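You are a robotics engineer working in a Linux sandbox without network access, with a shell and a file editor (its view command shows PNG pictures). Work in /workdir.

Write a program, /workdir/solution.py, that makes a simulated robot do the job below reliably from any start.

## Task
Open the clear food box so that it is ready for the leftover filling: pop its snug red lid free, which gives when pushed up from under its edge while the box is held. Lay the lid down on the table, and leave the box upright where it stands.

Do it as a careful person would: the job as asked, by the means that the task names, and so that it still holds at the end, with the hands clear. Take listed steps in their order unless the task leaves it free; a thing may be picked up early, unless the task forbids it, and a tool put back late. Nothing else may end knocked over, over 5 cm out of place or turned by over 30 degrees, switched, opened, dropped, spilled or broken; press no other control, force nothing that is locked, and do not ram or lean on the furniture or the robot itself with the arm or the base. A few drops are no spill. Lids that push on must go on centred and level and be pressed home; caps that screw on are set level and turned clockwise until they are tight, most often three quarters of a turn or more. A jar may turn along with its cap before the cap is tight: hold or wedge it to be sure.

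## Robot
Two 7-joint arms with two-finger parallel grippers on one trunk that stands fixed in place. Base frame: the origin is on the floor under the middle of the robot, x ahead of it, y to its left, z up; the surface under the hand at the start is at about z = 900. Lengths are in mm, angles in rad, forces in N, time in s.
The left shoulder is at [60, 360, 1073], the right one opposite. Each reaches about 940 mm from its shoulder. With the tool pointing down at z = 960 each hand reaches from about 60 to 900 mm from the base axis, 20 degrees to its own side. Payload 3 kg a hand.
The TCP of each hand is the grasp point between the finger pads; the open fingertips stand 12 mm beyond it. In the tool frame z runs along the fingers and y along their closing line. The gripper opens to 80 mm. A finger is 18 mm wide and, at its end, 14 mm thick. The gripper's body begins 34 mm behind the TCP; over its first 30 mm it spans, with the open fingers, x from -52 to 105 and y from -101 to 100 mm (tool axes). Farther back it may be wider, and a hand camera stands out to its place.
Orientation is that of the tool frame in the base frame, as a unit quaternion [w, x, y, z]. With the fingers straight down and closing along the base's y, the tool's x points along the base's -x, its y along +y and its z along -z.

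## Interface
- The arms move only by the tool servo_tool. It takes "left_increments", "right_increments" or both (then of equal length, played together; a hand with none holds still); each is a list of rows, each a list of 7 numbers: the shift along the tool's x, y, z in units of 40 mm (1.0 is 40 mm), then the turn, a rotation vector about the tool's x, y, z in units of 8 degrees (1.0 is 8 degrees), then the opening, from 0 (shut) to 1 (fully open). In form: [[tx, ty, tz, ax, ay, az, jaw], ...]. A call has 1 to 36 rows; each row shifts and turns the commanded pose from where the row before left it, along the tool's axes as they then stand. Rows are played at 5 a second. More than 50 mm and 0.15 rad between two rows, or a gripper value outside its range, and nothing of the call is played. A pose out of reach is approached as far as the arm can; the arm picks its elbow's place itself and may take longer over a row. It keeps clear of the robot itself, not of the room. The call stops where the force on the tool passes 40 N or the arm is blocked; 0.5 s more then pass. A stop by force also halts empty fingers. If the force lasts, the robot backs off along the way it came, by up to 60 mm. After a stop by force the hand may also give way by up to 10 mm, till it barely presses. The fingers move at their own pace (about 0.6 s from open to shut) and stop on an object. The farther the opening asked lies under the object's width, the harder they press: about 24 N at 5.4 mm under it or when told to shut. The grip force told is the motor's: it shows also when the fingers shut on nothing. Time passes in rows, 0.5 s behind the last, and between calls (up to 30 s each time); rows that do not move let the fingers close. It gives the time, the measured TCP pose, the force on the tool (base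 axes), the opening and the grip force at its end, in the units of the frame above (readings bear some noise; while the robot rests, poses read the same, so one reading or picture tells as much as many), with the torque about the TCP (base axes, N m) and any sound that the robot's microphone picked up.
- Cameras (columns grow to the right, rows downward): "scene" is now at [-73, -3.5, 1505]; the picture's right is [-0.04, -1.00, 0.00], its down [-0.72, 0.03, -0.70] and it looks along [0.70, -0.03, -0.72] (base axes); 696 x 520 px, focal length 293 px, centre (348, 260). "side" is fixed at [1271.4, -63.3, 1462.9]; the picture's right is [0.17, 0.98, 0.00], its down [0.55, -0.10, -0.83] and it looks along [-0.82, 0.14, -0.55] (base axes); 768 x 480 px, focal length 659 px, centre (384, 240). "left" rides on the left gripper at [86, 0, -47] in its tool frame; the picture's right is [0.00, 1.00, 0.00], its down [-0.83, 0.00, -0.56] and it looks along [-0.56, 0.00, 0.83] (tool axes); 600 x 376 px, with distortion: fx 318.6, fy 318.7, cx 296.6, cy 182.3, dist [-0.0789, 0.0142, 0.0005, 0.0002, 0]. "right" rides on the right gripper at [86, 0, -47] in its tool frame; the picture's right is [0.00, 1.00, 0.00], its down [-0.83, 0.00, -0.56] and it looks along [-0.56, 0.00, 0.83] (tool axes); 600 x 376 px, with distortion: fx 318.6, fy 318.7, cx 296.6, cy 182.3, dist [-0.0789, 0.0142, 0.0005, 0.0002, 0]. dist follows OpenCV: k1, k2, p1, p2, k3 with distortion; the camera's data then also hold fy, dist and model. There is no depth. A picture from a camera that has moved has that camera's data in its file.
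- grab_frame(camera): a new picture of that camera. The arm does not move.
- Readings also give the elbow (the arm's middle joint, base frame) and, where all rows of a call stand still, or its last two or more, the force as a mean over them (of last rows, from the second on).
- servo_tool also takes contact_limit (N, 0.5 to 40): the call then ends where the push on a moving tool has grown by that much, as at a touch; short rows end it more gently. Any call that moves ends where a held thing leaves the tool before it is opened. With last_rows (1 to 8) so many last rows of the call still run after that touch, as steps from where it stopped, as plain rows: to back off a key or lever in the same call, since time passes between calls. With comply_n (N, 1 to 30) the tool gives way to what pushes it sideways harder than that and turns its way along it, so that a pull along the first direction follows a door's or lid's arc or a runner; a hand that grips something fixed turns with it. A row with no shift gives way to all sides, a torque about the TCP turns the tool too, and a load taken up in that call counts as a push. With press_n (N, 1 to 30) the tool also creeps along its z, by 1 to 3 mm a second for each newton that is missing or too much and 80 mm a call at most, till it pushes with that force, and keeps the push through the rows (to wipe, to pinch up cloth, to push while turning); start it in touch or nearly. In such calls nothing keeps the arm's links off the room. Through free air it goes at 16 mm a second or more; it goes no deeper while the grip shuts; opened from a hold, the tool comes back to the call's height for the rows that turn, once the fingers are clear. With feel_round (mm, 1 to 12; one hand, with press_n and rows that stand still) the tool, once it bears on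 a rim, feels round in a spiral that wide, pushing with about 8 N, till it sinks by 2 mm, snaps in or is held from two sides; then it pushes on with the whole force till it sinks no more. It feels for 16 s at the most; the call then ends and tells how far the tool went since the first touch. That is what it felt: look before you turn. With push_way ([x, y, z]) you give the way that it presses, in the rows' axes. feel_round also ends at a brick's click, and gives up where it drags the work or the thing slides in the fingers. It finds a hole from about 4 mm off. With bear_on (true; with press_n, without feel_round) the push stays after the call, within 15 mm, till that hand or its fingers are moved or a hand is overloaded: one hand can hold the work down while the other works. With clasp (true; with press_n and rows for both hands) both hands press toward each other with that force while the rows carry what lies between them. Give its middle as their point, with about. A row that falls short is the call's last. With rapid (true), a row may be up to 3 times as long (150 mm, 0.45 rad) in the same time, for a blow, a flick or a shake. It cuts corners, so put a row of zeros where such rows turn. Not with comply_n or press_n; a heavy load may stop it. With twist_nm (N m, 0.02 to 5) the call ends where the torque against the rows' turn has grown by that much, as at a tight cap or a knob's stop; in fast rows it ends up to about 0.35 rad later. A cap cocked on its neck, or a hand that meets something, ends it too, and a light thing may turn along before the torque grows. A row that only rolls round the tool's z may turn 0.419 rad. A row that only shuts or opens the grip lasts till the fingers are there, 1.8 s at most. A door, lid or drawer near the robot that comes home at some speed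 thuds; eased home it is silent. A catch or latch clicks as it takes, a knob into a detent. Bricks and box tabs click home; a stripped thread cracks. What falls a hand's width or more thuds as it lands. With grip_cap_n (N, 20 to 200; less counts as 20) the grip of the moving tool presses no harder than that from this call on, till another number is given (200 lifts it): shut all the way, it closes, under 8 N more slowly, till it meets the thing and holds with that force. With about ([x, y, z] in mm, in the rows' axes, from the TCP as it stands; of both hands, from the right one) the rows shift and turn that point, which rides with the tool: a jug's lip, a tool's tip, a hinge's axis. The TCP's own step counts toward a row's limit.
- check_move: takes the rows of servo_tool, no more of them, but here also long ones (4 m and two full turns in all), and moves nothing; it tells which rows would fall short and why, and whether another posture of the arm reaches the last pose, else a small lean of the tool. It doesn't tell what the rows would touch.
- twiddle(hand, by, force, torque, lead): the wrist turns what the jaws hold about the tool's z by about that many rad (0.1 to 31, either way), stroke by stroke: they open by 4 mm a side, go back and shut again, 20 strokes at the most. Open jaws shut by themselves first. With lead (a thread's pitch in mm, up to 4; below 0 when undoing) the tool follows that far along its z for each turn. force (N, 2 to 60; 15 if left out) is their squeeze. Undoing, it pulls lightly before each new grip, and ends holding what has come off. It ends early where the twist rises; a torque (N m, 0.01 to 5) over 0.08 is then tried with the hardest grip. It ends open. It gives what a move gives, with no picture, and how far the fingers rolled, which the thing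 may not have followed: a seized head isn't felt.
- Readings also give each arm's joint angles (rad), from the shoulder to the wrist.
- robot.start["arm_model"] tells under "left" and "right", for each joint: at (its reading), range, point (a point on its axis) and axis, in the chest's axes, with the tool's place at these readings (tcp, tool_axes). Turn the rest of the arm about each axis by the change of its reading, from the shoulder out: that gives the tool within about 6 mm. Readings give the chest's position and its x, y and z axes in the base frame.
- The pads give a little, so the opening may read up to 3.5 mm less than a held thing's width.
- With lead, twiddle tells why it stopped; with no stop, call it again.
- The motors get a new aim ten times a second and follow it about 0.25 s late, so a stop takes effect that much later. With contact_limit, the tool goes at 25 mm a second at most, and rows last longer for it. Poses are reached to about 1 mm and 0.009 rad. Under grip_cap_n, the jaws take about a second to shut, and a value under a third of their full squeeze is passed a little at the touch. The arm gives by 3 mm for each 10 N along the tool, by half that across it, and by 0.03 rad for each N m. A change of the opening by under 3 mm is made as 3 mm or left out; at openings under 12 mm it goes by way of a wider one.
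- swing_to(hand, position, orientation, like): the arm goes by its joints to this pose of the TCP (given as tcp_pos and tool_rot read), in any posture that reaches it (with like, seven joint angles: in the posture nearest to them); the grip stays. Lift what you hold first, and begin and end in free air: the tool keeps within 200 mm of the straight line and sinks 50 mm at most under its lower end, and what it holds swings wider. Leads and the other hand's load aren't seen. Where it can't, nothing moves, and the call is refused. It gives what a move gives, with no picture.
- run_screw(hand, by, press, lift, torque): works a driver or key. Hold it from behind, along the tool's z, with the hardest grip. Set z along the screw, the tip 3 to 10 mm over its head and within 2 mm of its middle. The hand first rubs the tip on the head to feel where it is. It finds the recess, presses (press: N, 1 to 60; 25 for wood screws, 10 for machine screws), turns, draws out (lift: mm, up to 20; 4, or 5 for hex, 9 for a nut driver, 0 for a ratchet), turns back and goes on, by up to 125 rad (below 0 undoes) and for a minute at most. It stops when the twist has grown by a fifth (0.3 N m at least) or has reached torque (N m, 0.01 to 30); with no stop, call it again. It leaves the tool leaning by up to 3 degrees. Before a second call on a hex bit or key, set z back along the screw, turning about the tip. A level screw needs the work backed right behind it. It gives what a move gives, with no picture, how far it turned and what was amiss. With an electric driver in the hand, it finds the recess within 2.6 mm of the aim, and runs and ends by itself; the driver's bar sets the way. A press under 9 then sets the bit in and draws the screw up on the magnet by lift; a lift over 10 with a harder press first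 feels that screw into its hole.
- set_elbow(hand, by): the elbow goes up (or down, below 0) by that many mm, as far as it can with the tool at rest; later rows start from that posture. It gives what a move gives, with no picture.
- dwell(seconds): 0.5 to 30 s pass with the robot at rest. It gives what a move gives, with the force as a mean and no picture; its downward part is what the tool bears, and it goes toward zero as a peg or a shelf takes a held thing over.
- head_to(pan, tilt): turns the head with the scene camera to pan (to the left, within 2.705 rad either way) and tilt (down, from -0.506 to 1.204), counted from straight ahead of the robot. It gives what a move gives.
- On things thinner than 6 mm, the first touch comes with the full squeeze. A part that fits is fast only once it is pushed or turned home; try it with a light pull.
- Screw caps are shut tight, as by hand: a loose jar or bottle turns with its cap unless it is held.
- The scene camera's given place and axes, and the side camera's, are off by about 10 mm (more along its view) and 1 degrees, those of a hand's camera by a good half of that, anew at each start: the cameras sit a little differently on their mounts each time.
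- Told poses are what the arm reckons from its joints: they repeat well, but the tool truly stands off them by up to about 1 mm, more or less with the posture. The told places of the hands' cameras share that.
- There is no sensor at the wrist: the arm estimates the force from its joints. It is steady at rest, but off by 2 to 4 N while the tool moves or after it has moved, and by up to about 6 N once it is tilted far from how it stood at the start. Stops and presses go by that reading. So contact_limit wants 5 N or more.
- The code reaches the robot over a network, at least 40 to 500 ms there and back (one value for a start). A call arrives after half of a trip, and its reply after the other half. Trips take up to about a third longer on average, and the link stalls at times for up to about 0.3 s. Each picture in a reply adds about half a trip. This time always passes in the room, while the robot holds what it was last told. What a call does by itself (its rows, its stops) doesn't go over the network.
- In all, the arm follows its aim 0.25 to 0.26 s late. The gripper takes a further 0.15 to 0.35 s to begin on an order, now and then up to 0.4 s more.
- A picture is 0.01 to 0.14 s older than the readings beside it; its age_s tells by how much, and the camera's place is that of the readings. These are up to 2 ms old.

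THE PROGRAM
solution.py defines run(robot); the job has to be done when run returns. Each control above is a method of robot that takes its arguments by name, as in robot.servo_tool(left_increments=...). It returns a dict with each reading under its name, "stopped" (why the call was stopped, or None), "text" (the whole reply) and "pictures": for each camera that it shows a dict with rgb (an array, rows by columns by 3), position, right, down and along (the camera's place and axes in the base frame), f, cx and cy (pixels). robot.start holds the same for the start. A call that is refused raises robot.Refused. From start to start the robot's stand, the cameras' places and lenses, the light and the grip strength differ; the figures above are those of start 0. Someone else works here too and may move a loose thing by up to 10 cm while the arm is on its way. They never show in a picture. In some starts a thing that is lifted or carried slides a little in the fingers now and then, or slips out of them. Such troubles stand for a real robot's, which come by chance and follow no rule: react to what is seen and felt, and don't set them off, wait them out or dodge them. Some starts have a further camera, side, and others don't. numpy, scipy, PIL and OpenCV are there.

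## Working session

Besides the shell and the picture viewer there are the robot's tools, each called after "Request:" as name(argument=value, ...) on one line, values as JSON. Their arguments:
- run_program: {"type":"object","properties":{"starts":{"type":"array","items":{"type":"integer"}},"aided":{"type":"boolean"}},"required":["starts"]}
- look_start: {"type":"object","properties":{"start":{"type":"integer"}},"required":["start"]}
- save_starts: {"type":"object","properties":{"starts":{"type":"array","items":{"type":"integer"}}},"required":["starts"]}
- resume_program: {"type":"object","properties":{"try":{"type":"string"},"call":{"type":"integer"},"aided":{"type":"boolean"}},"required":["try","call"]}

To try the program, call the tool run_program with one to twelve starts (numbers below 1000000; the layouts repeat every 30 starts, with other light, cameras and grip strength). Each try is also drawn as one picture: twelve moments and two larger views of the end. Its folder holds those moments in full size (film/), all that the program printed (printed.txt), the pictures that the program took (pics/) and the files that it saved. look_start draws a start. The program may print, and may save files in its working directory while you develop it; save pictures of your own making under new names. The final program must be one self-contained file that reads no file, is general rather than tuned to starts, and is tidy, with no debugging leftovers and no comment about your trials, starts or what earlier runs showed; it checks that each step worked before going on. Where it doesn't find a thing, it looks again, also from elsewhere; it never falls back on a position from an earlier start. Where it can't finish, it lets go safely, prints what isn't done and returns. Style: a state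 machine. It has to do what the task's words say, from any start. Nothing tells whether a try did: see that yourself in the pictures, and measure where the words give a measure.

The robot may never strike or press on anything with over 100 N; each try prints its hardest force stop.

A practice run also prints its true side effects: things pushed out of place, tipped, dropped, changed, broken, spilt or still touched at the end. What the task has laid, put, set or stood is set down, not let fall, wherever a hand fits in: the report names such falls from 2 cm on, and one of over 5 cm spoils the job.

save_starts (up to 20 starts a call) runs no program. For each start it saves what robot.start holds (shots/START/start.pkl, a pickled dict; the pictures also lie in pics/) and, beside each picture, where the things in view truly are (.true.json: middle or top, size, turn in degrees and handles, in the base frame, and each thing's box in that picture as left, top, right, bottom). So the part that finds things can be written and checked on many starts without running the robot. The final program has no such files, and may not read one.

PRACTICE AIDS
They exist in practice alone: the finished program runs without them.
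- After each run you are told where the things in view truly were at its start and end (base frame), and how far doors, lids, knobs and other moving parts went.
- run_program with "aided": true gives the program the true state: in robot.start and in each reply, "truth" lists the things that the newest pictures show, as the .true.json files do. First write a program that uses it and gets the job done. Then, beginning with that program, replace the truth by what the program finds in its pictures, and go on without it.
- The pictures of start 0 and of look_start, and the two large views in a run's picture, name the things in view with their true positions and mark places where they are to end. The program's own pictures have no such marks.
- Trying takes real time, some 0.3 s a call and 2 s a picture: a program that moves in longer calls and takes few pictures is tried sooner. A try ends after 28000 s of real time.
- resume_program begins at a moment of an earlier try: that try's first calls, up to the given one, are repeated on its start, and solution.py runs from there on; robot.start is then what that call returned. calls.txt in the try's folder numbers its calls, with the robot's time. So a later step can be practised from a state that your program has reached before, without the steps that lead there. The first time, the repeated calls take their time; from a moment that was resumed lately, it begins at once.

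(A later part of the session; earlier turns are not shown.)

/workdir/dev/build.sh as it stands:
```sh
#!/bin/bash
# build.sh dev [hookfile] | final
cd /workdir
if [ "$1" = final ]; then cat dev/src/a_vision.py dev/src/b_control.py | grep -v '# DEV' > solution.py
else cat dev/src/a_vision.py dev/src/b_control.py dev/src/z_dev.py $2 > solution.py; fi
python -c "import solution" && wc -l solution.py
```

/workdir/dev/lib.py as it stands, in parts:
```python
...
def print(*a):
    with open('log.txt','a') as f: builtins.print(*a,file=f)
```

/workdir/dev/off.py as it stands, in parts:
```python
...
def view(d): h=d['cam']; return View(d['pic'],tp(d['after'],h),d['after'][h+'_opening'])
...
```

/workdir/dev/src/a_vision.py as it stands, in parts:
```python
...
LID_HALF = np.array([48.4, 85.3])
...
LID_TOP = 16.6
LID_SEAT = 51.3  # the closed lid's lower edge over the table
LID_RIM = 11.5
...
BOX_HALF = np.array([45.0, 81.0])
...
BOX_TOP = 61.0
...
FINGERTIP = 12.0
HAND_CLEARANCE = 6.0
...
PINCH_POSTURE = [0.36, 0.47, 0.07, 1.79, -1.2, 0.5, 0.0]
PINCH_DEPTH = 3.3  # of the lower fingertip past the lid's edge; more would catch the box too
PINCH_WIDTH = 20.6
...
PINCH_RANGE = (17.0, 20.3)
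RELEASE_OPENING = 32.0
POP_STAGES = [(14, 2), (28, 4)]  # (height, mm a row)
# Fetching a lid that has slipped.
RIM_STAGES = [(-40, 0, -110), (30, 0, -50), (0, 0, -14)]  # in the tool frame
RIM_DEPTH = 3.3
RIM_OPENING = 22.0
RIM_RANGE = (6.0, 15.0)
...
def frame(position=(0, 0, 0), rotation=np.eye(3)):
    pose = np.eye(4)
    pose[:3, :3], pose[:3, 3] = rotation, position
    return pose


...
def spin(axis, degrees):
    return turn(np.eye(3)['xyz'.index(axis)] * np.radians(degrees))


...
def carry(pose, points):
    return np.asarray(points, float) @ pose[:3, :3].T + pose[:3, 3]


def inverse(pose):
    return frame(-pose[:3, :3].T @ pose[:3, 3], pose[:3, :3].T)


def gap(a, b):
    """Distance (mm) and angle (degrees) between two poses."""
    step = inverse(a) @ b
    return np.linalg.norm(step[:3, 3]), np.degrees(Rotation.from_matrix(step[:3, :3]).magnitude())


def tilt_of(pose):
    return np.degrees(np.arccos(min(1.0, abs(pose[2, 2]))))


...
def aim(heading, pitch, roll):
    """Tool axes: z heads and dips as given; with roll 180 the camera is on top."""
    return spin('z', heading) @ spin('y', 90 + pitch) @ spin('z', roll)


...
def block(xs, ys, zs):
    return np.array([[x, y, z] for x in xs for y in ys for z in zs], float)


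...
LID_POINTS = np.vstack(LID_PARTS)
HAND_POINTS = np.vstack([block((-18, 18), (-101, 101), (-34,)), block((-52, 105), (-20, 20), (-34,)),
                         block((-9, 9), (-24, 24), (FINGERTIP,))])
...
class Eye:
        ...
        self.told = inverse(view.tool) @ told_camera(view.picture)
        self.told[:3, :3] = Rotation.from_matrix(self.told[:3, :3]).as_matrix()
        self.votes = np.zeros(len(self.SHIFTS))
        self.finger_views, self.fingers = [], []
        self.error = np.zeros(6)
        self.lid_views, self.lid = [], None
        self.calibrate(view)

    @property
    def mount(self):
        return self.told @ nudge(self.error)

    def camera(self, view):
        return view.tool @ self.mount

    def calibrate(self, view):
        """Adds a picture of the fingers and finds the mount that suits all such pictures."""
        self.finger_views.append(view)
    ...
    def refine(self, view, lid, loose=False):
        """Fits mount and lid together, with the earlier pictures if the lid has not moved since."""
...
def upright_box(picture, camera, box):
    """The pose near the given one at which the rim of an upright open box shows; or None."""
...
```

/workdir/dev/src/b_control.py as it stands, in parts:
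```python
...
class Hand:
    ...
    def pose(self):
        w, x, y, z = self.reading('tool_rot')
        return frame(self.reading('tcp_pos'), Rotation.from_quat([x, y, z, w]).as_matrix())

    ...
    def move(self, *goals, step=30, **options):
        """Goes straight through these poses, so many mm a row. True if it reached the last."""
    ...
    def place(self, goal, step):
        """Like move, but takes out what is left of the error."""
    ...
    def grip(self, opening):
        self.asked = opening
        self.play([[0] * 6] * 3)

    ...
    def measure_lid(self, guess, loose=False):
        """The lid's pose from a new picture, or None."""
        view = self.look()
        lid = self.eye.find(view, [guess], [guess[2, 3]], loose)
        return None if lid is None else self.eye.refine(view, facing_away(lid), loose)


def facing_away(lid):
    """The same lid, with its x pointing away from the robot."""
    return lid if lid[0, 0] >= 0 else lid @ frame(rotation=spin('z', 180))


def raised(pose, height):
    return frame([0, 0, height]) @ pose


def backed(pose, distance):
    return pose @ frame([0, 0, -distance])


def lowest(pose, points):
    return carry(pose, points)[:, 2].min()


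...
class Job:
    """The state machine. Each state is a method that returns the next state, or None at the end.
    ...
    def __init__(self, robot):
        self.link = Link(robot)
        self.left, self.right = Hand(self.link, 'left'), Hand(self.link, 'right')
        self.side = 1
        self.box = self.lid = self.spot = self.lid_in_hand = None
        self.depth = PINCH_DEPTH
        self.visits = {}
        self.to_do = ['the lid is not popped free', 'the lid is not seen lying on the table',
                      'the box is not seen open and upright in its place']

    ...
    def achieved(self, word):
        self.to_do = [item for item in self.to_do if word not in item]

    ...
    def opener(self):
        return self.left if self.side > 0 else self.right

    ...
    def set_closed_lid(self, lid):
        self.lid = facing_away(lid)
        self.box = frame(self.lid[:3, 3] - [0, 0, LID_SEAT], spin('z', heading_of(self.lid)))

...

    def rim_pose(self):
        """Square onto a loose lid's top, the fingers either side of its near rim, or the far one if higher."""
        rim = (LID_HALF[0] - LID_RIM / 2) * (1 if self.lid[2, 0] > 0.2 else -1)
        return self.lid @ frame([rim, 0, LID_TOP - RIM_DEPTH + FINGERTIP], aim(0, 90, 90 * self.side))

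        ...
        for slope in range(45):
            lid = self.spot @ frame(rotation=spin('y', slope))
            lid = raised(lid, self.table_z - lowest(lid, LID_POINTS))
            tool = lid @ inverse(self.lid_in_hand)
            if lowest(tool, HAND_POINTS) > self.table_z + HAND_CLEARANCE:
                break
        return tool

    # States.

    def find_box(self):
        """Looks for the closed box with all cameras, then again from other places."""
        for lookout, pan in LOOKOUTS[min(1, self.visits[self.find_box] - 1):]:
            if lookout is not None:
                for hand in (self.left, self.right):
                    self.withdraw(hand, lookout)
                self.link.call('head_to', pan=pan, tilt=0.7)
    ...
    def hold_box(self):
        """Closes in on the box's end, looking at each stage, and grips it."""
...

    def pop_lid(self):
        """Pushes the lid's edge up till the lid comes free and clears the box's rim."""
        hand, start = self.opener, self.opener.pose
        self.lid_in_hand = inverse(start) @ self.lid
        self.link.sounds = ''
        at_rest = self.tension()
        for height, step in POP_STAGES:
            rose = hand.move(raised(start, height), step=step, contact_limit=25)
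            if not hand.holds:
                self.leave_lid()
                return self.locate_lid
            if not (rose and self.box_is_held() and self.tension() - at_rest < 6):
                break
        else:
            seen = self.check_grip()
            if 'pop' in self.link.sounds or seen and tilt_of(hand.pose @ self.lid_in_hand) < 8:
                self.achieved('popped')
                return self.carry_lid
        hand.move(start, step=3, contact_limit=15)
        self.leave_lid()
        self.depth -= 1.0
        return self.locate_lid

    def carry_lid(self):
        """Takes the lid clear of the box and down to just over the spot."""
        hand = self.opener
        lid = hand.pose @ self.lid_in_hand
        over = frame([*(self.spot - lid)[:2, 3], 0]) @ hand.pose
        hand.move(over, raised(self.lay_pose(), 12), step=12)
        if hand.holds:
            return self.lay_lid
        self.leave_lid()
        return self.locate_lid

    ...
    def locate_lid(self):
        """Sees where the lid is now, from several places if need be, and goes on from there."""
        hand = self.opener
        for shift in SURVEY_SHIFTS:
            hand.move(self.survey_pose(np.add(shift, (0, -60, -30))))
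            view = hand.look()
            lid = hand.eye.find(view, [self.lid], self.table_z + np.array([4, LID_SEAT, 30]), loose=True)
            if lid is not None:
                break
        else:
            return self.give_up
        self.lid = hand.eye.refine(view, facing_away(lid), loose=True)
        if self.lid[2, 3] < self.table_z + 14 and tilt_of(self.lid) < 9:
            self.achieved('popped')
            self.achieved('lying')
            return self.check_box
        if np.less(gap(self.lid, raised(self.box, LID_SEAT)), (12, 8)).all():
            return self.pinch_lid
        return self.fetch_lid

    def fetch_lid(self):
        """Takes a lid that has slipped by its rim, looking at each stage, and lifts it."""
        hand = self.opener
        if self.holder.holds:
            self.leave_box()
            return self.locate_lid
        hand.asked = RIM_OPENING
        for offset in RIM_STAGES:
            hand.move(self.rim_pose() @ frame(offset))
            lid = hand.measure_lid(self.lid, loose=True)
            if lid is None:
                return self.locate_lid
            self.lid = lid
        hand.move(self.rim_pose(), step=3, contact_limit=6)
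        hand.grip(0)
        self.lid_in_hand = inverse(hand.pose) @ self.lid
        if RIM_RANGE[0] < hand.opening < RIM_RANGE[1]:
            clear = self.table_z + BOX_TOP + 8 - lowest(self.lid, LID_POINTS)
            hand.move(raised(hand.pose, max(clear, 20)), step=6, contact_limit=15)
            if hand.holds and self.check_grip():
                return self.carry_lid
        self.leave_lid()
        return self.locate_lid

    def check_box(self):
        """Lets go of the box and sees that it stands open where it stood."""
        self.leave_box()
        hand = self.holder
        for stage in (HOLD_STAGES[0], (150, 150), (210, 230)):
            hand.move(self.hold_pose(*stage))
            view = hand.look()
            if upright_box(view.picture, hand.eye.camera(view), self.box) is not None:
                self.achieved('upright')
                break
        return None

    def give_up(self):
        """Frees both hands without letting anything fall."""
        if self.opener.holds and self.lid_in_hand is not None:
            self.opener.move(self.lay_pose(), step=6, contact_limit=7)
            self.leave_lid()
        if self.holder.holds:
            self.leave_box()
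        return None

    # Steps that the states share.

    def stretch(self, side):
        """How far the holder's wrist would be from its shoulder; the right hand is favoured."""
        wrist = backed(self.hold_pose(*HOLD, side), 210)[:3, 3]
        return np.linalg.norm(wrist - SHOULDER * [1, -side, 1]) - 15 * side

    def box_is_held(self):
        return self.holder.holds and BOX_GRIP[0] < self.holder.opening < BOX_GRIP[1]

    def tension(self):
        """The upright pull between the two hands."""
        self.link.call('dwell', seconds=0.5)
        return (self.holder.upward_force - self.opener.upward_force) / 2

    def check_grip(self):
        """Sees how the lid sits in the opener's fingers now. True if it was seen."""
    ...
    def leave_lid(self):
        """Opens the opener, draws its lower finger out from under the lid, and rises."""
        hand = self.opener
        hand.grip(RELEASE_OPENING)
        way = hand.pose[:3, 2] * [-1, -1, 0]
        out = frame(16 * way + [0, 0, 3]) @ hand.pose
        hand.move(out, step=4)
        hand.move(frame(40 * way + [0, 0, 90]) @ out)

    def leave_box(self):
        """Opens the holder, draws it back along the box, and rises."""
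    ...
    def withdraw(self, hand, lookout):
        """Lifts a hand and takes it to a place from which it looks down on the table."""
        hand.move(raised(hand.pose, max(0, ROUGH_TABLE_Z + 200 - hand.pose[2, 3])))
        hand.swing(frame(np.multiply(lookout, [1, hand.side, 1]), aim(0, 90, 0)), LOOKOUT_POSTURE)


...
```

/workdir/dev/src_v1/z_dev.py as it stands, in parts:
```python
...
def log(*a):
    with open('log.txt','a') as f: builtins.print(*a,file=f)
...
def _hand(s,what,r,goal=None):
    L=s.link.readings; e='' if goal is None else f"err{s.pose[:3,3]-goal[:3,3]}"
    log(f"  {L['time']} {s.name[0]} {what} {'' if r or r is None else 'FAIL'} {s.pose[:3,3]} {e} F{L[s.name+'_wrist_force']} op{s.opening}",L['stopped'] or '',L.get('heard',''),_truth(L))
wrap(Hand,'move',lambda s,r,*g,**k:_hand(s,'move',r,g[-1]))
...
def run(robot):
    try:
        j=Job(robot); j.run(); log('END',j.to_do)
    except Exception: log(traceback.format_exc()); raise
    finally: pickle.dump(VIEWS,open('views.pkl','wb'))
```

```bash
cd /workdir
python - <<'E'
p='dev/src/b_control.py'; s=open(p).read()
def between(a,b,new):
    global s
    i=s.index(a); j=s.index(b,i); s=s[:i]+new+s[j:]
between('    def rim_pose(self):','    # States.','''    def rim_pose(self, rim):
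        """Square onto a loose lid's top, with the fingers either side of its near (-1) or far (+1) rim."""
        point = [rim * (LID_HALF[0] - LID_RIM / 2), 0, LID_TOP - RIM_DEPTH + FINGERTIP]
        return self.lid @ frame(point, aim(0, 90, 90 * self.side))

    def lay_pose(self):
        """With the held lid touching the spot, as flat as the table and the box let the hand go."""
        options = []
        for slope in range(-40, 41):
            lid = self.spot @ frame(rotation=spin('y', slope))
            tool = raised(lid, self.table_z - lowest(lid, LID_POINTS)) @ inverse(self.lid_in_hand)
            options.append((self.crowding(tool), abs(slope), tool))
        return min(options, key=lambda option: option[:2])[2]

    def crowding(self, tool):
        """By how much the opener would come too near the table or the box at this pose."""
        points = carry(inverse(self.box) @ tool, HAND_POINTS)
        over_box = (np.abs(points[:, :2]) < BOX_HALF + HAND_CLEARANCE).all(1)
        return max(0.0, (BOX_TOP * over_box + HAND_CLEARANCE - points[:, 2]).max())

''')
between('    def pop_lid(self):','    def carry_lid','''    def pop_lid(self):
        """Pushes the lid's edge up till the lid comes free and clears the box's rim."""
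        hand, start = self.opener, self.opener.pose
        self.lid_in_hand = inverse(start) @ self.lid
        self.link.sounds = ''
        at_rest = self.tension()
        for height, step in POP_STAGES:
            rose = hand.move(raised(start, height), step=step, contact_limit=25)
            self.popped |= 'pop' in self.link.sounds
            if not hand.holds:
                self.leave_lid()
                return self.locate_lid
            if not (rose and self.box_is_held() and self.tension() - at_rest < 6):
                break
        else:
            self.popped |= self.check_grip() and tilt_of(hand.pose @ self.lid_in_hand) < 8
            if self.popped:
                return self.carry_lid
        hand.move(start, step=3, contact_limit=15)
        self.leave_lid()
        self.depth -= 1.0
        return self.locate_lid

''')
between('        self.lid = hand.eye.refine(view, facing_away(lid), loose=True)\n','    def check_box','''        self.lid = hand.eye.refine(view, facing_away(lid), loose=True)
        ahead, _, height = (inverse(self.box) @ self.lid)[:3, 3]
        level = tilt_of(self.lid) < 9
        self.laid = level and height < 14
        if self.laid:
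            self.popped = True
            if gap(self.lid, self.spot)[0] < 25 or self.fetch_lid in self.visits:
                return self.check_box
        elif level and height > LID_SEAT - 8 and ahead < 8 and self.box_is_held():
            return self.pinch_lid
        return self.fetch_lid if self.popped else self.back_off

    def fetch_lid(self):
        """Takes a lid that has slipped by its rim, after looking from two more places, and lifts it."""
        hand = self.opener
        self.leave_box()
        rim = min((-1, 1), key=lambda rim: self.crowding(self.rim_pose(rim)))
        if self.crowding(self.rim_pose(rim)) > 0:
            return self.check_box
        hand.asked = RIM_OPENING
        for offset in RIM_STAGES:
            hand.move(self.rim_pose(rim) @ frame(offset))
            lid = hand.measure_lid(self.lid, loose=True)
            if lid is None:
                return self.locate_lid
            self.lid = lid
        if not hand.place(backed(self.rim_pose(rim), 12), 10):
            return self.locate_lid
        hand.move(self.rim_pose(rim), step=3, contact_limit=6)
        hand.grip(0)
        if RIM_RANGE[0] < hand.opening < RIM_RANGE[1]:
            self.lid_in_hand = inverse(hand.pose) @ self.lid
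            in_front = all((inverse(self.box) @ pose)[0, 3] < -50 for pose in (self.lid, self.spot))
            clear = self.table_z + (0 if in_front else BOX_TOP) - lowest(self.lid, LID_POINTS)
            hand.move(raised(hand.pose, max(0, clear) + 15), step=6, contact_limit=15)
            if hand.holds:
                self.check_grip()
                return self.carry_lid
        self.leave_lid()
        return self.locate_lid

''')
s=s.replace('''            if upright_box(view.picture, hand.eye.camera(view), self.box) is not None:
                self.achieved('upright')
                break
''','''            self.upright = upright_box(view.picture, hand.eye.camera(view), self.box) is not None
            if self.upright:
                break
''')
between('    def give_up(self):','    # Steps that','''    def give_up(self):
        """Lets go of the box; the lid is never in the hand here."""
        if self.box is not None:
            self.leave_box()
        return None

''')
between('        self.to_do = [\'the lid','    @property\n    def holder','''        self.popped = self.laid = self.upright = False

    def run(self):
        state = self.find_box
        while state is not None:
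            self.visits[state] = self.visits.get(state, 0) + 1
            worn_out = self.visits[state] > self.TRIES and not self.opener.holds
            state = self.give_up() if worn_out else state()
        missing = [what for done, what in (
            (self.popped, 'the lid is not popped free'),
            (self.laid, 'the lid is not seen lying on the table'),
            (self.upright, 'the box is not seen open and upright in its place')) if not done]
        print('Not done: ' + '; '.join(missing) + '.' if missing else
              'Done: the box stands open in its place and its lid lies on the table.')

''')
s=s.replace("hand.grip(RELEASE_OPENING)","hand.grip(hand.opening + RELEASE_GAP)")
open(p,'w').write(s)
p='dev/src/a_vision.py'; s=open(p).read()
s=s.replace("RELEASE_OPENING = 32.0","RELEASE_GAP = 12.5").replace("PINCH_DEPTH = 3.3","PINCH_DEPTH = 3.1")
s=s.replace("[(-40, 0, -110), (30, 0, -50), (0, 0, -14)]","[(-40, 0, -110), (30, 0, -50)]")
between('HAND_POINTS =','\n\n\n# ---','''HAND_POINTS = np.vstack([block((-18, 18), np.linspace(-101, 101, 9), (-34,)),
                         block((-52, 105), (-20, 20), (-34,)),
                         block((-9, 9), (-35, 35), (-12,)), block((-9, 9), (-26, 26), (FINGERTIP,))])''')
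open(p,'w').write(s)
p='dev/src/z_dev.py'; s=open(p).read()
s=s.replace("log('END',j.to_do)","log('END',j.popped,j.laid,j.upright)").replace("L['stopped'] or ''","(L['stopped'] or '')[:90]")
open(p,'w').write(s)
E
cat > dev/hook_drop.py <<'E'

# forced drop: share of the way from the box to the spot, picked per start
CASES=[0.05,0.1,0.15,0.2,0.25,0.3,0.38,0.45,0.52,0.6,0.75,1.0]
import os,re
_carry=Job.carry_lid; _done=[]
def carry_lid(s):
    if _done: return _carry(s)
    _done.append(1); log('cwd')
    c=int(re.search(r'start(\d+)',os.getcwd()).group(1))
    share=CASES[c%len(CASES)]; log('DROP at',share)
    hand=s.opener; lid=hand.pose@s.lid_in_hand
    hand.move(frame([*(share*(s.spot-lid)[:2,3]),0])@hand.pose,step=12)
    hand.asked=34
    hand.move(backed(hand.pose,12),step=15)
    hand.grip(0)
    s.leave_lid()
    return s.locate_lid
Job.carry_lid=carry_lid
E
cat > dev/rec.sh <<'E'
#!/bin/bash
for d in /workdir/runs/$1*/; do
echo "$(basename $d) $(grep DROP $d/log.txt) $(awk '/DROP/{f=1} f&&/STATE loc/{print last; exit} {last=$NF}' $d/log.txt): $(awk '/DROP/{f=1} f&&/STATE/{printf "%s ", substr($2,1,4)} f&&/grip0/{for(i=1;i<=NF;i++) if($i~/^op/) printf "(%s) ",$i} f&&/FAIL/{printf "F "}' $d/log.txt)| $(grep food $d/log.txt | tail -1 | grep -oE '(food|lid)\[\S+' | tr '\n' ' ') $(tail -1 $d/log.txt)"
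done
E
chmod +x dev/rec.sh; dev/build.sh dev dev/hook_drop.py
```

```text
1039 solution.py
```

Request:
run_program(starts=[0,1,2,3,4,5,6,7,8,9,10,11], aided=true)

```text
start 0: the program ran to its end; ended at 123 s after 83 calls; force stops 0; side effects: none; picture: runs/018_start0/film.png
truly, at the start (base frame, mm): food box middle [780.0, 50.0, 930.0], turned -90.0 degrees; lid middle [780.0, 50.0, 959.0], turned -90.0 degrees
truly, at the end (base frame, mm): food box middle [780.0, 50.0, 930.0], turned -90.0 degrees; lid middle [665.0, 88.0, 913.0], turned -90.0 degrees; right table drawer middle [829.0, -250.0, 778.0], slid to 0.0 (shut 0.0, open 360.0); stained baking tray middle [1089.0, -310.0, 912.0], turned -89.0 degrees; glass mixing bowl middle [1103.0, 52.0, 951.0], turned -90.0 degrees; pumpkin filling middle [1098.0, 51.0, 932.0]; left table drawer middle [829.0, 350.0, 778.0], slid to 0.0 (shut 0.0, open 360.0); burnt pumpkin scrap middle [1182.0, -176.0, 904.0], turned -90.0 degrees
truly, parts that move: right table drawer slides from 0 (shut) to 360 (open) mm: 0 at the start, 0 to 0 on the way, 0 at the end; left table drawer slides from 0 (shut) to 360 (open) mm: 0 at the start, 0 to 0 on the way, 0 at the end
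Done: the box stands open in its place and its lid lies on the table.

start 1: the program ran to its end; ended at 145 s after 104 calls; force stops 0; side effects: none; picture: runs/018_start1/film.png
truly, at the start (base frame, mm): food box middle [830.0, 0.0, 930.0], turned -90.0 degrees; lid middle [830.0, 0.0, 959.0], turned -90.0 degrees
truly, at the end (base frame, mm): food box middle [830.0, 0.0, 930.0], turned -90.0 degrees; lid middle [802.0, 8.0, 965.0], turned -92.0 degrees; glass mixing bowl middle [1152.0, 2.0, 951.0], turned -90.0 degrees; pumpkin filling middle [1148.0, 1.0, 932.0]; right table drawer middle [879.0, -300.0, 778.0], slid to 0.0 (shut 0.0, open 360.0); left table drawer middle [879.0, 300.0, 778.0], slid to 0.0 (shut 0.0, open 360.0); stained baking tray middle [1139.0, -360.0, 912.0], turned -89.0 degrees; burnt pumpkin scrap middle [1232.0, -226.0, 904.0], turned -90.0 degrees
truly, parts that move: right table drawer slides from 0 (shut) to 360 (open) mm: 0 at the start, 0 to 0 on the way, 0 at the end; left table drawer slides from 0 (shut) to 360 (open) mm: 0 at the start, 0 to 0 on the way, 0 at the end
Not done: the lid is not seen lying on the table; the box is not seen open and upright in its place.

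start 2: the program ran to its end; ended at 102 s after 80 calls; force stops 0; side effects: none; picture: runs/018_start2/film.png
truly, at the start (base frame, mm): food box middle [780.0, 0.0, 930.0], turned -90.0 degrees; lid middle [780.0, 0.0, 959.0], turned -90.0 degrees
truly, at the end (base frame, mm): food box middle [779.0, 0.0, 930.0], turned -90.0 degrees; lid middle [661.0, 160.0, 913.0], turned -90.0 degrees; right table drawer middle [829.0, -300.0, 778.0], slid to 0.0 (shut 0.0, open 360.0); stained baking tray middle [1089.0, -360.0, 912.0], turned -89.0 degrees; glass mixing bowl middle [1102.0, 2.0, 951.0], turned -90.0 degrees; pumpkin filling middle [1098.0, 1.0, 932.0]; left table drawer middle [829.0, 300.0, 778.0], slid to 0.0 (shut 0.0, open 360.0); burnt pumpkin scrap middle [1182.0, -226.0, 904.0], turned -90.0 degrees
truly, parts that move: right table drawer slides from 0 (shut) to 360 (open) mm: 0 at the start, 0 to 0 on the way, 0 at the end; left table drawer slides from 0 (shut) to 360 (open) mm: 0 at the start, 0 to 0 on the way, 0 at the end
Done: the box stands open in its place and its lid lies on the table.

start 3: the program ran to its end; ended at 102 s after 80 calls; force stops 0; side effects: none; picture: runs/018_start3/film.png
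truly, at the start (base frame, mm): food box middle [780.0, 50.0, 930.0], turned -90.0 degrees; lid middle [780.0, 50.0, 959.0], turned -90.0 degrees
truly, at the end (base frame, mm): food box middle [780.0, 50.0, 930.0], turned -90.0 degrees; lid middle [669.0, 88.0, 913.0], turned -91.0 degrees; right table drawer middle [829.0, -250.0, 778.0], slid to 0.0 (shut 0.0, open 360.0); stained baking tray middle [1089.0, -310.0, 912.0], turned -89.0 degrees; glass mixing bowl middle [1103.0, 52.0, 951.0], turned -90.0 degrees; pumpkin filling middle [1098.0, 51.0, 932.0]; left table drawer middle [829.0, 350.0, 778.0], slid to 0.0 (shut 0.0, open 360.0); burnt pumpkin scrap middle [1182.0, -176.0, 904.0], turned -90.0 degrees
truly, parts that move: right table drawer slides from 0 (shut) to 360 (open) mm: 0 at the start, 0 to 0 on the way, 0 at the end; left table drawer slides from 0 (shut) to 360 (open) mm: 0 at the start, 0 to 0 on the way, 0 at the end
Done: the box stands open in its place and its lid lies on the table.

start 4: the program ran to its end; ended at 96 s after 78 calls; force stops 0; side effects: none; picture: runs/018_start4/film.png
truly, at the start (base frame, mm): food box middle [830.0, 0.0, 930.0], turned -90.0 degrees; lid middle [830.0, 0.0, 959.0], turned -90.0 degrees
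truly, at the end (base frame, mm): food box middle [830.0, 0.0, 930.0], turned -90.0 degrees; lid middle [716.0, 57.0, 913.0], turned -90.0 degrees; right table drawer middle [879.0, -300.0, 778.0], slid to 0.0 (shut 0.0, open 360.0); stained baking tray middle [1139.0, -360.0, 912.0], turned -89.0 degrees; glass mixing bowl middle [1152.0, 2.0, 951.0], turned -90.0 degrees; pumpkin filling middle [1148.0, 1.0, 932.0]; left table drawer middle [879.0, 300.0, 778.0], slid to 0.0 (shut 0.0, open 360.0); burnt pumpkin scrap middle [1232.0, -226.0, 904.0], turned -90.0 degrees
truly, parts that move: right table drawer slides from 0 (shut) to 360 (open) mm: 0 at the start, 0 to 0 on the way, 0 at the end; left table drawer slides from 0 (shut) to 360 (open) mm: 0 at the start, 0 to 0 on the way, 0 at the end
Done: the box stands open in its place and its lid lies on the table.

start 5: the program ran to its end; ended at 97 s after 80 calls; force stops 0; side effects: none; picture: runs/018_start5/film.png
truly, at the start (base frame, mm): food box middle [780.0, 0.0, 930.0], turned -90.0 degrees; lid middle [780.0, 0.0, 959.0], turned -90.0 degrees
truly, at the end (base frame, mm): food box middle [780.0, 1.0, 930.0], turned -90.0 degrees; lid middle [665.0, 71.0, 913.0], turned -90.0 degrees; right table drawer middle [829.0, -300.0, 778.0], slid to 0.0 (shut 0.0, open 360.0); stained baking tray middle [1089.0, -360.0, 912.0], turned -89.0 degrees; glass mixing bowl middle [1102.0, 2.0, 951.0], turned -90.0 degrees; pumpkin filling middle [1098.0, 1.0, 932.0]; left table drawer middle [829.0, 300.0, 778.0], slid to 0.0 (shut 0.0, open 360.0); burnt pumpkin scrap middle [1182.0, -226.0, 904.0], turned -90.0 degrees
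truly, parts that move: right table drawer slides from 0 (shut) to 360 (open) mm: 0 at the start, 0 to 0 on the way, 0 at the end; left table drawer slides from 0 (shut) to 360 (open) mm: 0 at the start, 0 to 0 on the way, 0 at the end
Done: the box stands open in its place and its lid lies on the table.

start 6: the program ran to its end; ended at 130 s after 80 calls; force stops 0; side effects: none; picture: runs/018_start6/film.png
truly, at the start (base frame, mm): food box middle [780.0, 50.0, 930.0], turned -90.0 degrees; lid middle [780.0, 50.0, 959.0], turned -90.0 degrees
truly, at the end (base frame, mm): food box middle [780.0, 50.0, 930.0], turned -90.0 degrees; lid middle [663.0, 89.0, 913.0], turned -89.0 degrees; right table drawer middle [829.0, -250.0, 778.0], slid to 0.0 (shut 0.0, open 360.0); stained baking tray middle [1089.0, -310.0, 912.0], turned -89.0 degrees; glass mixing bowl middle [1103.0, 52.0, 951.0], turned -90.0 degrees; pumpkin filling middle [1098.0, 51.0, 932.0]; left table drawer middle [829.0, 350.0, 778.0], slid to 0.0 (shut 0.0, open 360.0); burnt pumpkin scrap middle [1182.0, -176.0, 904.0], turned -90.0 degrees
truly, parts that move: right table drawer slides from 0 (shut) to 360 (open) mm: 0 at the start, 0 to 0 on the way, 0 at the end; left table drawer slides from 0 (shut) to 360 (open) mm: 0 at the start, 0 to 0 on the way, 0 at the end
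Done: the box stands open in its place and its lid lies on the table.

start 7: the program ran to its end; ended at 99 s after 79 calls; force stops 0; side effects: none; picture: runs/018_start7/film.png
truly, at the start (base frame, mm): food box middle [830.0, 0.0, 930.0], turned -90.0 degrees
truly, at the end (base frame, mm): food box middle [830.0, 0.0, 930.0], turned -90.0 degrees; lid middle [714.0, 41.0, 913.0], turned -90.0 degrees; right table drawer middle [879.0, -300.0, 778.0], slid to 0.0 (shut 0.0, open 360.0); stained baking tray middle [1139.0, -360.0, 912.0], turned -89.0 degrees; glass mixing bowl middle [1152.0, 2.0, 951.0], turned -90.0 degrees; pumpkin filling middle [1148.0, 1.0, 932.0]; left table drawer middle [879.0, 300.0, 778.0], slid to 0.0 (shut 0.0, open 360.0); burnt pumpkin scrap middle [1232.0, -226.0, 904.0], turned -90.0 degrees
truly, parts that move: right table drawer slides from 0 (shut) to 360 (open) mm: 0 at the start, 0 to 0 on the way, 0 at the end; left table drawer slides from 0 (shut) to 360 (open) mm: 0 at the start, 0 to 0 on the way, 0 at the end
Done: the box stands open in its place and its lid lies on the table.

start 8: the program ran to its end; ended at 118 s after 80 calls; force stops 0; side effects: none; picture: runs/018_start8/film.png
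truly, at the start (base frame, mm): food box middle [780.0, 0.0, 930.0], turned -90.0 degrees; lid middle [780.0, 0.0, 959.0], turned -90.0 degrees; left table drawer middle [829.0, 300.0, 778.0], slid to 0.0 (shut 0.0, open 360.0)
truly, at the end (base frame, mm): food box middle [781.0, 0.0, 930.0], turned -90.0 degrees; lid middle [666.0, 39.0, 913.0], turned -89.0 degrees; right table drawer middle [829.0, -300.0, 778.0], slid to 0.0 (shut 0.0, open 360.0); stained baking tray middle [1089.0, -360.0, 912.0], turned -89.0 degrees; glass mixing bowl middle [1102.0, 2.0, 951.0], turned -90.0 degrees; pumpkin filling middle [1098.0, 1.0, 932.0]; left table drawer middle [829.0, 300.0, 778.0], slid to 0.0 (shut 0.0, open 360.0); burnt pumpkin scrap middle [1182.0, -226.0, 904.0], turned -90.0 degrees
truly, parts that move: left table drawer slides from 0 (shut) to 360 (open) mm: 0 at the start, 0 to 0 on the way, 0 at the end; right table drawer slides from 0 (shut) to 360 (open) mm: 0 at the start, 0 to 0 on the way, 0 at the end
Done: the box stands open in its place and its lid lies on the table.

start 9: the program ran to its end; ended at 103 s after 80 calls; force stops 0; side effects: none; picture: runs/018_start9/film.png
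truly, at the start (base frame, mm): food box middle [780.0, 50.0, 930.0], turned -90.0 degrees; lid middle [780.0, 50.0, 959.0], turned -90.0 degrees
truly, at the end (base frame, mm): food box middle [780.0, 50.0, 930.0], turned -90.0 degrees; lid middle [666.0, 91.0, 913.0], turned -91.0 degrees; right table drawer middle [829.0, -250.0, 778.0], slid to 0.0 (shut 0.0, open 360.0); stained baking tray middle [1089.0, -310.0, 912.0], turned -89.0 degrees; glass mixing bowl middle [1103.0, 52.0, 951.0], turned -90.0 degrees; pumpkin filling middle [1098.0, 51.0, 932.0]; left table drawer middle [829.0, 350.0, 778.0], slid to 0.0 (shut 0.0, open 360.0); burnt pumpkin scrap middle [1182.0, -176.0, 904.0], turned -90.0 degrees
truly, parts that move: right table drawer slides from 0 (shut) to 360 (open) mm: 0 at the start, 0 to 0 on the way, 0 at the end; left table drawer slides from 0 (shut) to 360 (open) mm: 0 at the start, 0 to 0 on the way, 0 at the end
Done: the box stands open in its place and its lid lies on the table.

start 10: the program ran to its end; ended at 87 s after 57 calls; force stops 0; side effects: none; picture: runs/018_start10/film.png
truly, at the start (base frame, mm): food box middle [830.0, 0.0, 930.0], turned -90.0 degrees; lid middle [830.0, 0.0, 959.0], turned -90.0 degrees
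truly, at the end (base frame, mm): food box middle [830.0, 1.0, 930.0], turned -90.0 degrees; lid middle [716.0, 49.0, 913.0], turned -67.0 degrees; right table drawer middle [879.0, -300.0, 778.0], slid to 0.0 (shut 0.0, open 360.0); stained baking tray middle [1139.0, -360.0, 912.0], turned -89.0 degrees; glass mixing bowl middle [1152.0, 2.0, 951.0], turned -90.0 degrees; pumpkin filling middle [1148.0, 1.0, 932.0]; left table drawer middle [879.0, 300.0, 778.0], slid to 0.0 (shut 0.0, open 360.0); burnt pumpkin scrap middle [1232.0, -226.0, 904.0], turned -90.0 degrees
truly, parts that move: right table drawer slides from 0 (shut) to 360 (open) mm: 0 at the start, 0 to 0 on the way, 0 at the end; left table drawer slides from 0 (shut) to 360 (open) mm: 0 at the start, 0 to 0 on the way, 0 at the end
Done: the box stands open in its place and its lid lies on the table.

start 11: the program ran to its end; ended at 110 s after 79 calls; force stops 0; side effects: none; picture: runs/018_start11/film.png
truly, at the start (base frame, mm): food box middle [780.0, 0.0, 930.0], turned -90.0 degrees; lid middle [780.0, 0.0, 959.0], turned -90.0 degrees; left table drawer middle [829.0, 300.0, 778.0], slid to 0.0 (shut 0.0, open 360.0)
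truly, at the end (base frame, mm): food box middle [779.0, 0.0, 930.0], turned -90.0 degrees; lid middle [665.0, 53.0, 913.0], turned -90.0 degrees; right table drawer middle [829.0, -300.0, 778.0], slid to 0.0 (shut 0.0, open 360.0); stained baking tray middle [1089.0, -360.0, 912.0], turned -89.0 degrees; glass mixing bowl middle [1102.0, 2.0, 951.0], turned -90.0 degrees; pumpkin filling middle [1098.0, 1.0, 932.0]; left table drawer middle [829.0, 300.0, 778.0], slid to 0.0 (shut 0.0, open 360.0); burnt pumpkin scrap middle [1182.0, -226.0, 904.0], turned -90.0 degrees
truly, parts that move: left table drawer slides from 0 (shut) to 360 (open) mm: 0 at the start, 0 to 0 on the way, 0 at the end; right table drawer slides from 0 (shut) to 360 (open) mm: 0 at the start, 0 to 0 on the way, 0 at the end
Done: the box stands open in its place and its lid lies on the table.
```

```bash
cd /workdir; dev/rec.sh 018
```

```text
018_start0 DROP at 0.05 lid[760,51,965]y-3t12: (op0.0) loca fetc (op10.9) carr lay_ loca chec | food[780,50,930]y0t0 lid[665,88,913]y0t3  END True True True
018_start1 DROP at 0.1 lid[802,8,965]y-2t14: (op0.0) loca fetc F F loca fetc F F loca fetc F F loca fetc F F loca fetc F F give | food[830,0,930]y0t0 lid[802,8,965]y-2t14  END True False False
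018_start10 DROP at 0.75 lid[716,49,913]y23t3: (op0.0) loca chec | food[830,1,930]y0t0 lid[716,49,913]y23t3  END True True True
018_start11 DROP at 1.0 lid[622,44,913]y0t3: (op0.0) loca fetc (op10.7) carr lay_ loca chec | food[779,0,930]y0t0 lid[665,53,913]y0t3  END True True True
018_start2 DROP at 0.15 lid[751,26,965]y-2t13: (op0.0) loca fetc (op10.8) carr lay_ loca chec | food[779,0,930]y0t0 lid[661,160,913]y0t3  END True True True
018_start3 DROP at 0.2 lid[714,67,948]y12t40: (op0.0) loca fetc (op10.8) carr lay_ F loca chec | food[780,50,930]y0t0 lid[669,88,913]y-1t3  END True True True
018_start4 DROP at 0.25 lid[760,16,940]y-8t44: (op0.0) loca fetc (op10.6) carr lay_ loca chec | food[830,0,930]y0t0 lid[716,57,913]y0t3  END True True True
018_start5 DROP at 0.3 lid[662,22,913]y-2t3: (op0.0) loca fetc (op10.9) carr lay_ loca chec | food[780,1,930]y0t0 lid[665,71,913]y0t3  END True True True
018_start6 DROP at 0.38 lid[705,78,938]y-10t40: (op0.0) loca fetc (op10.8) carr lay_ loca chec | food[780,50,930]y0t0 lid[663,89,913]y1t3  END True True True
018_start7 DROP at 0.45 lid[754,18,938]y-7t41: (op0.0) loca fetc (op11.0) carr lay_ loca chec | food[830,0,930]y0t0 lid[714,41,913]y0t3  END True True True
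018_start8 DROP at 0.52 lid[703,19,938]y-7t41: (op0.0) loca fetc (op11.0) carr lay_ loca chec | food[781,0,930]y0t0 lid[666,39,913]y1t3  END True True True
018_start9 DROP at 0.6 lid[705,70,938]y-8t41: (op0.0) loca fetc (op10.6) carr lay_ loca chec | food[780,50,930]y0t0 lid[666,91,913]y-1t3  END True True True
```

```bash
cd /workdir; awk '/DROP/{f=1} f' runs/018_start1/log.txt | cut -c1-200 | sed -n 6,32p; awk '/DROP/{f=1} f' runs/018_start3/log.txt | cut -c1-230 | sed -n 6,42p; cat dev/kin.py
```

```text
  59.4 l move  [ 748.5   11.3 1004.6] err[-0.2 -0.4  0.5] F[-1.3, 2.1, 0.5] op12.0   food[830,0,930]y0t0 lid[802,8,965]y-2t14
  60.9 l move  [ 719.1   11.6 1093.8] err[-0.3  0.3 -0.3] F[-1.5, 2.1, -0.3] op12.0   food[830,0,930]y0t0 lid[802,8,965]y-2t14
STATE locate_lid
  62.9 l move  [ 659.3  169.9 1100.6] err[-0.6 -0.7 -0.1] F[0.0, 1.5, 2.1] op12.0   food[830,0,930]y0t0 lid[802,8,965]y-2t14
    find#10 [803.8   8.  956.8] h-1.7 t14.3 share 0.80 cal True
    refine [803.    8.  957.6] h-2.3 t13.6 n 1 mount [-1.4  2.6  1.6] [0.1 0.  0.2]
STATE fetch_lid
  66.7 r grip80 g0.0  [830.1 -62.9 934.6]  F[-0.5, 2.0, 3.2] op80.0   food[830,0,930]y0t0 lid[802,8,965]y-2t14
  68.8 r move  [ 830.2 -116.7  933.4] err[ 0.2  0.2 -1.2] F[1.0, 1.3, 2.6] op80.0   food[830,0,930]y0t0 lid[802,8,965]y-2t14
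  70.6 r move  [ 830.2 -117.  1065.6] err[ 0.2 -0.1  1. ] F[0.9, 1.3, 3.3] op80.0   food[830,0,930]y0t0 lid[802,8,965]y-2t14
  73.4 l move FAIL [ 798.9   -9.1 1101.1] err[-13.   16.8   0.3] F[-2.1, -0.2, 0.8] op22.0   food[830,0,930]y0t0 lid[802,8,965]y-2t14
    find#11 [803.5   8.5 957.8] h-2.2 t13.6 share 0.99 cal True
    refine [803.6   7.8 957.8] h-2.2 t13.8 n 2 mount [-1.6  2.4  1.7] [-0.   0.1  0.1]
  77.1 l move  [ 828.3   41.2 1039.5] err[-0.3  1.3 -0.4] F[0.6, 0.3, -0.3] op22.0   food[830,0,930]y0t0 lid[802,8,965]y-2t14
    find#12 [803.6   7.4 957.4] h-2.3 t13.8 share 0.89 cal True
    refine [803.6   6.9 957.6] h-2.3 t13.6 n 3 mount [-1.6  2.1  1.8] [-0.2  0.1  0.1]
  80.5 l move FAIL [ 830.9   24.5 1021.6] err[-5.6 17.3 17.9] F[0.7, 0.8, 1.7] op22.0   food[830,0,930]y0t0 lid[802,8,965]y-2t14
STATE locate_lid
  83.2 l move  [ 659.7  170.8 1099.8] err[-0.2  0.2 -0.9] F[-0.9, 1.5, 0.9] op22.0   food[830,0,930]y0t0 lid[802,8,965]y-2t14
    find#13 [803.4   7.5 956.9] h-2.0 t14.5 share 0.82 cal True
    refine [803.6   7.  957.5] h-2.2 t13.6 n 4 mount [-1.7  2.2  1.8] [-0.1  0.2  0.1]
STATE fetch_lid
  86.6 r grip80 g0.1  [ 830.3 -117.3 1065.3]  F[1.6, 0.5, 3.1] op80.0   food[830,0,930]y0t0 lid[802,8,965]y-2t14
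  89.4 l move FAIL [ 798.3   -8.8 1099.2] err[-13.8  19.6  -1.1] F[-2.4, 0.3, -0.4] op22.0   food[830,0,930]y0t0 lid[802,8,965]y-2t14
    find#14 [803.6   9.  957.9] h-2.2 t13.6 share 0.99 cal True
    refine [803.7   7.  957.6] h-2.2 t13.5 n 4 mount [-1.6  2.2  1.8] [-0.1  0.1  0.1]
  92.7 l move  [ 828.5   37.5 1040. ] err[-0.5 -1.3  0.3] F[-0.9, -0.6, 0.6] op22.0   food[830,0,930]y0t0 lid[802,8,965]y-2t14
  56.1 l move  [ 688.1   62.3 1003.5] err[-0.3 -0.6  0.3] F[0.8, 0.1, 1.3] op11.9   food[780,50,930]y0t0 lid[715,67,948]y12t40
  57.6 l move  [ 658.5   63.8 1093.4] err[-0.7  0.8  0.2] F[2.5, -0.5, 1.1] op11.9   food[780,50,930]y0t0 lid[714,67,948]y12t40
STATE locate_lid
  60.3 l move  [ 611.2  218.8 1101. ] err[ 1.4 -0.8  0.4] F[0.2, 0.3, 0.7] op11.9   food[780,50,930]y0t0 lid[713,67,946]y9t40
    find#10 [719.9  61.  931.3] h8.6 t37.8 share 0.76 cal True
    refine [720.   61.  930.5] h9.0 t37.9 n 1 mount [ 1.2  1.  -1. ] [ 0.  -0.1 -0.1]
STATE fetch_lid
  63.5 r grip80 g0.0  [779.5 -12.7 933.5]  F[1.7, 0.8, 2.1] op80.1   food[780,50,930]y0t0 lid[709,66,944]y6t40
  65.6 r move  [779.8 -66.3 933.8] err[0.3 0.3 0.3] F[1.1, 1.9, 1.5] op80.1   food[780,50,930]y0t0 lid[709,66,944]y6t40
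  67.3 r move  [ 779.7  -66.6 1062.8] err[ 0.2  0.  -0.7] F[2.2, 2.0, 1.9] op80.1   food[780,50,930]y0t0 lid[709,66,944]y6t40
  70.4 l move  [ 675.    38.3 1067.9] err[-1.3  0.6 -1.4] F[0.7, 1.0, 2.1] op22.0   food[780,50,930]y0t0 lid[709,66,944]y6t40
    find#11 [714.4  65.5 935.8] h5.6 t40.2 share 0.99 cal True
    refine [713.9  66.  936.8] h5.7 t41.4 n 1 mount [ 1.2  1.  -1. ] [ 0.  -0.1 -0.1]
  73.5 l move  [ 692.5  103.9 1017.5] err[-0.5 -0.2  0.1] F[1.5, 0.7, 1.8] op22.0   food[780,50,930]y0t0 lid[709,66,944]y6t40
    find#12 [714.3  65.2 936.7] h6.1 t39.4 share 0.84 cal True
    refine [714.5  65.5 936.1] h5.9 t39.6 n 2 mount [ 1.2  1.5 -1.2] [ 0.3 -0.1 -0.1]
  77.2 l move  [723.4  73.  990.5] err[ 0.  -0.6 -1. ] F[0.9, -0.2, 2.2] op22.0   food[780,50,930]y0t0 lid[709,66,944]y6t40
  78.1 l move  [723.6  73.6 992.3] err[0.2 0.  0.8] F[0.8, 0.1, 0.8] op22.0   food[780,50,930]y0t0 lid[709,66,944]y6t40
  78.9 l move  [723.5  73.8 991.4] err[ 0.1  0.2 -0.1] F[0.7, 0.3, 0.3] op22.0   food[780,50,930]y0t0 lid[709,66,944]y6t40
  80.4 l move  [731.2  73.9 983.6] err[0.2 0.7 1.3] F[-0.7, -0.4, 2.1] op21.7   food[780,50,930]y0t0 lid[709,66,944]y6t40
  82.1 l grip0 g36.4  [731.3  73.3 983.4]  F[-0.9, 0.2, 2.0] op10.8   food[780,50,930]y0t0 lid[709,65,944]y6t40
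  83.5 l move  [731.8  73.4 999.2] err[ 0.5  0.1 -1.2] F[0.2, -0.3, -1.7] op10.8   food[780,50,930]y0t0 lid[710,65,960]y6t40
    find#13 [714.1  65.7 953.9] h6.8 t40.3 share 0.81 cal True
STATE carry_lid
  87.7 l move  [698.8  89.4 961.6] err[-1.3  0.4  1.4] F[0.7, 0.8, 1.3] op2.8   food[780,50,930]y0t0 lid[668,88,915]y0t5
STATE lay_lid
    find#14 [669.2  87.8 905.7] h-0.9 t3.7 share 0.65 cal True
  90.0 l move FAIL [699.   89.2 960.7] err[ 5.4 -5.7 -3.7] F[1.3, 0.7, 1.1] op0.0 stopped in row 1 (left hand): the held thing left the tool; the commanded pose is now the   food[780,50,930]y0t0 lid[669,88,913]y-1t3
  91.5 l grip12 g0.2  [699.   89.2 960.7]  F[1.3, 0.8, 1.1] op11.9   food[780,50,930]y0t0 lid[669,88,913]y-1t3
  92.6 l move  [695.4  89.5 963.6] err[ 0.1  0.2 -0.1] F[0.8, 0.2, 0.5] op11.9   food[780,50,930]y0t0 lid[669,88,913]y-1t3
  94.1 l move  [ 685.5   89.3 1053.7] err[-0.4 -0.1  0. ] F[2.1, 1.6, 0.5] op11.9   food[780,50,930]y0t0 lid[669,88,913]y-1t3
STATE locate_lid
  96.3 l move  [ 610.4  220.1 1100.8] err[0.6 0.5 0.2] F[0.3, 0.6, 1.6] op11.9   food[780,50,930]y0t0 lid[669,88,913]y-1t3
    find#15 [669.3  88.2 903.3] h0.4 t3.5 share 0.81 cal True
    refine [668.7  88.6 904.5] h0.0 t3.3 n 1 mount [ 1.2  1.  -1. ] [ 0.  -0.1 -0.1]
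STATE check_box
  99.5 r grip80 g0.0  [ 779.4  -66.2 1063.4]  F[1.3, 1.4, 1.8] op80.1   food[780,50,930]y0t0 lid[669,88,913]y-1t3
import numpy as np, pickle
from scipy.spatial.transform import Rotation as Rot
from scipy.optimize import least_squares
d=pickle.load(open('/workdir/shots/0/start.pkl','rb'))
def rodr(a,t):
    K=np.array([[0,-a[2],a[1]],[a[2],0,-a[0]],[-a[1],a[0],0]]);return np.eye(3)+np.sin(t)*K+(1-np.cos(t))*K@K
class Arm:
    def __init__(s,h,d=d):
        m=d['arm_model'][h]; s.at=np.array(m['at']); s.rng=np.array(m['range'])
        c=np.array(d['chest position']); s.pt=np.array(m['point'])+c; s.ax=np.array(m['axis']); s.ax/=np.linalg.norm(s.ax,axis=1)[:,None]
        s.tcp=np.array(m['tcp'])+c; s.R=np.array(m['tool_axes']).T
    def fk(s,q,full=False):
        R=np.eye(3);t=np.zeros(3);P=[];A=[]
        for i in range(7):
            P.append(R@s.pt[i]+t);A.append(R@s.ax[i])
            Ri=rodr(s.ax[i],q[i]-s.at[i]); t=R@(s.pt[i]-Ri@s.pt[i])+t; R=R@Ri
        if full: return R@s.tcp+t,R@s.R,np.array(P),np.array(A)
        return R@s.tcp+t,R@s.R
    def ik(s,p,R,q0=None,margin=0.05,it=150):
        q=np.array(s.at if q0 is None else q0,float)
        lo,hi=s.rng[:,0]+margin,s.rng[:,1]-margin
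        for _ in range(it):
            x,Q,P,A=s.fk(q,True)
            e=np.r_[(p-x)/300,Rot.from_matrix(R@Q.T).as_rotvec()]
            if np.linalg.norm(e)<5e-4: break
            J=np.r_[np.cross(A,x-P).T/300,A.T]
            free=np.ones(7,bool)
            for k in range(3):
                Jf=J*free
                dq=Jf.T@np.linalg.solve(Jf@Jf.T+1e-3*np.eye(6),e)
                bad=((q<=lo+1e-6)&(dq<0))|((q>=hi-1e-6)&(dq>0))
                if not bad.any(): break
                free&=~bad
            dq*=min(1,0.3/np.abs(dq).max())
            q=np.clip(q+dq,lo,hi)
        return q,np.linalg.norm(e[:3])*300,np.linalg.norm(e[3:])
```

```bash
cd /workdir
python - <<'E'
p='dev/src/b_control.py'; s=open(p).read()
s=s.replace('''        rim = min((-1, 1), key=lambda rim: self.crowding(self.rim_pose(rim)))
        if self.crowding(self.rim_pose(rim)) > 0:
            return self.check_box
''','''        rims = [rim for rim in (-1, 1) if self.crowding(self.rim_pose(rim)) < HAND_CLEARANCE]
        if not rims:
            return self.check_box
        rim = rims[(self.visits[self.fetch_lid] - 1) % len(rims)]
''')
s=s.replace("if gap(self.lid, self.spot)[0] < 25 or self.fetch_lid in self.visits:","if self.lay_lid in self.visits or self.fetch_lid in self.visits:")
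open(p,'w').write(s)
p='dev/src/a_vision.py'; s=open(p).read()
s=s.replace("RIM_DEPTH = 3.3","RIM_DEPTH = 4.3")
open(p,'w').write(s)
E
cat > dev/hook_move.py <<'E'

# the robot itself first shifts the box; the job then starts with the old estimate
CASES=[(0,100,0),(-95,0,0),(-95,0,5),(-70,70,20),(0,-100,0),(50,70,15),(-60,-70,-20),(10,95,-10),(60,-60,-12),(30,90,-20),(-40,20,28),(0,100,0)]
import os,re
_run=run
def run(robot):
    c=int(re.search(r'start(\d+)',os.getcwd()).group(1))
    dx,dy,yaw=CASES[c%len(CASES)]
    j=Job(robot); j.visits={j.find_box:1}; j.find_box(); old=j.lid.copy(); j.hold_box()
    h=j.holder; rel=inverse(j.box)@h.pose
    new=frame(j.box[:3,3]+[dx,dy,0],spin('z',yaw))
    h.move(raised(h.pose,3),raised(new@rel,3),step=12); h.move(new@rel,step=2); j.box=new; j.leave_box()
    j.withdraw(h,(570,250,1200))
    robot.start=j.link.readings
    log('DROP moved',dx,dy,yaw)
    fb=Job.find_box; first=[]
    def find_box(s):
        if first: return fb(s)
        first.append(1); s.set_closed_lid(old); return s.hold_box
    Job.find_box=find_box
    _run(robot)
E
dev/build.sh dev dev/hook_move.py
```

```text
1043 solution.py
```

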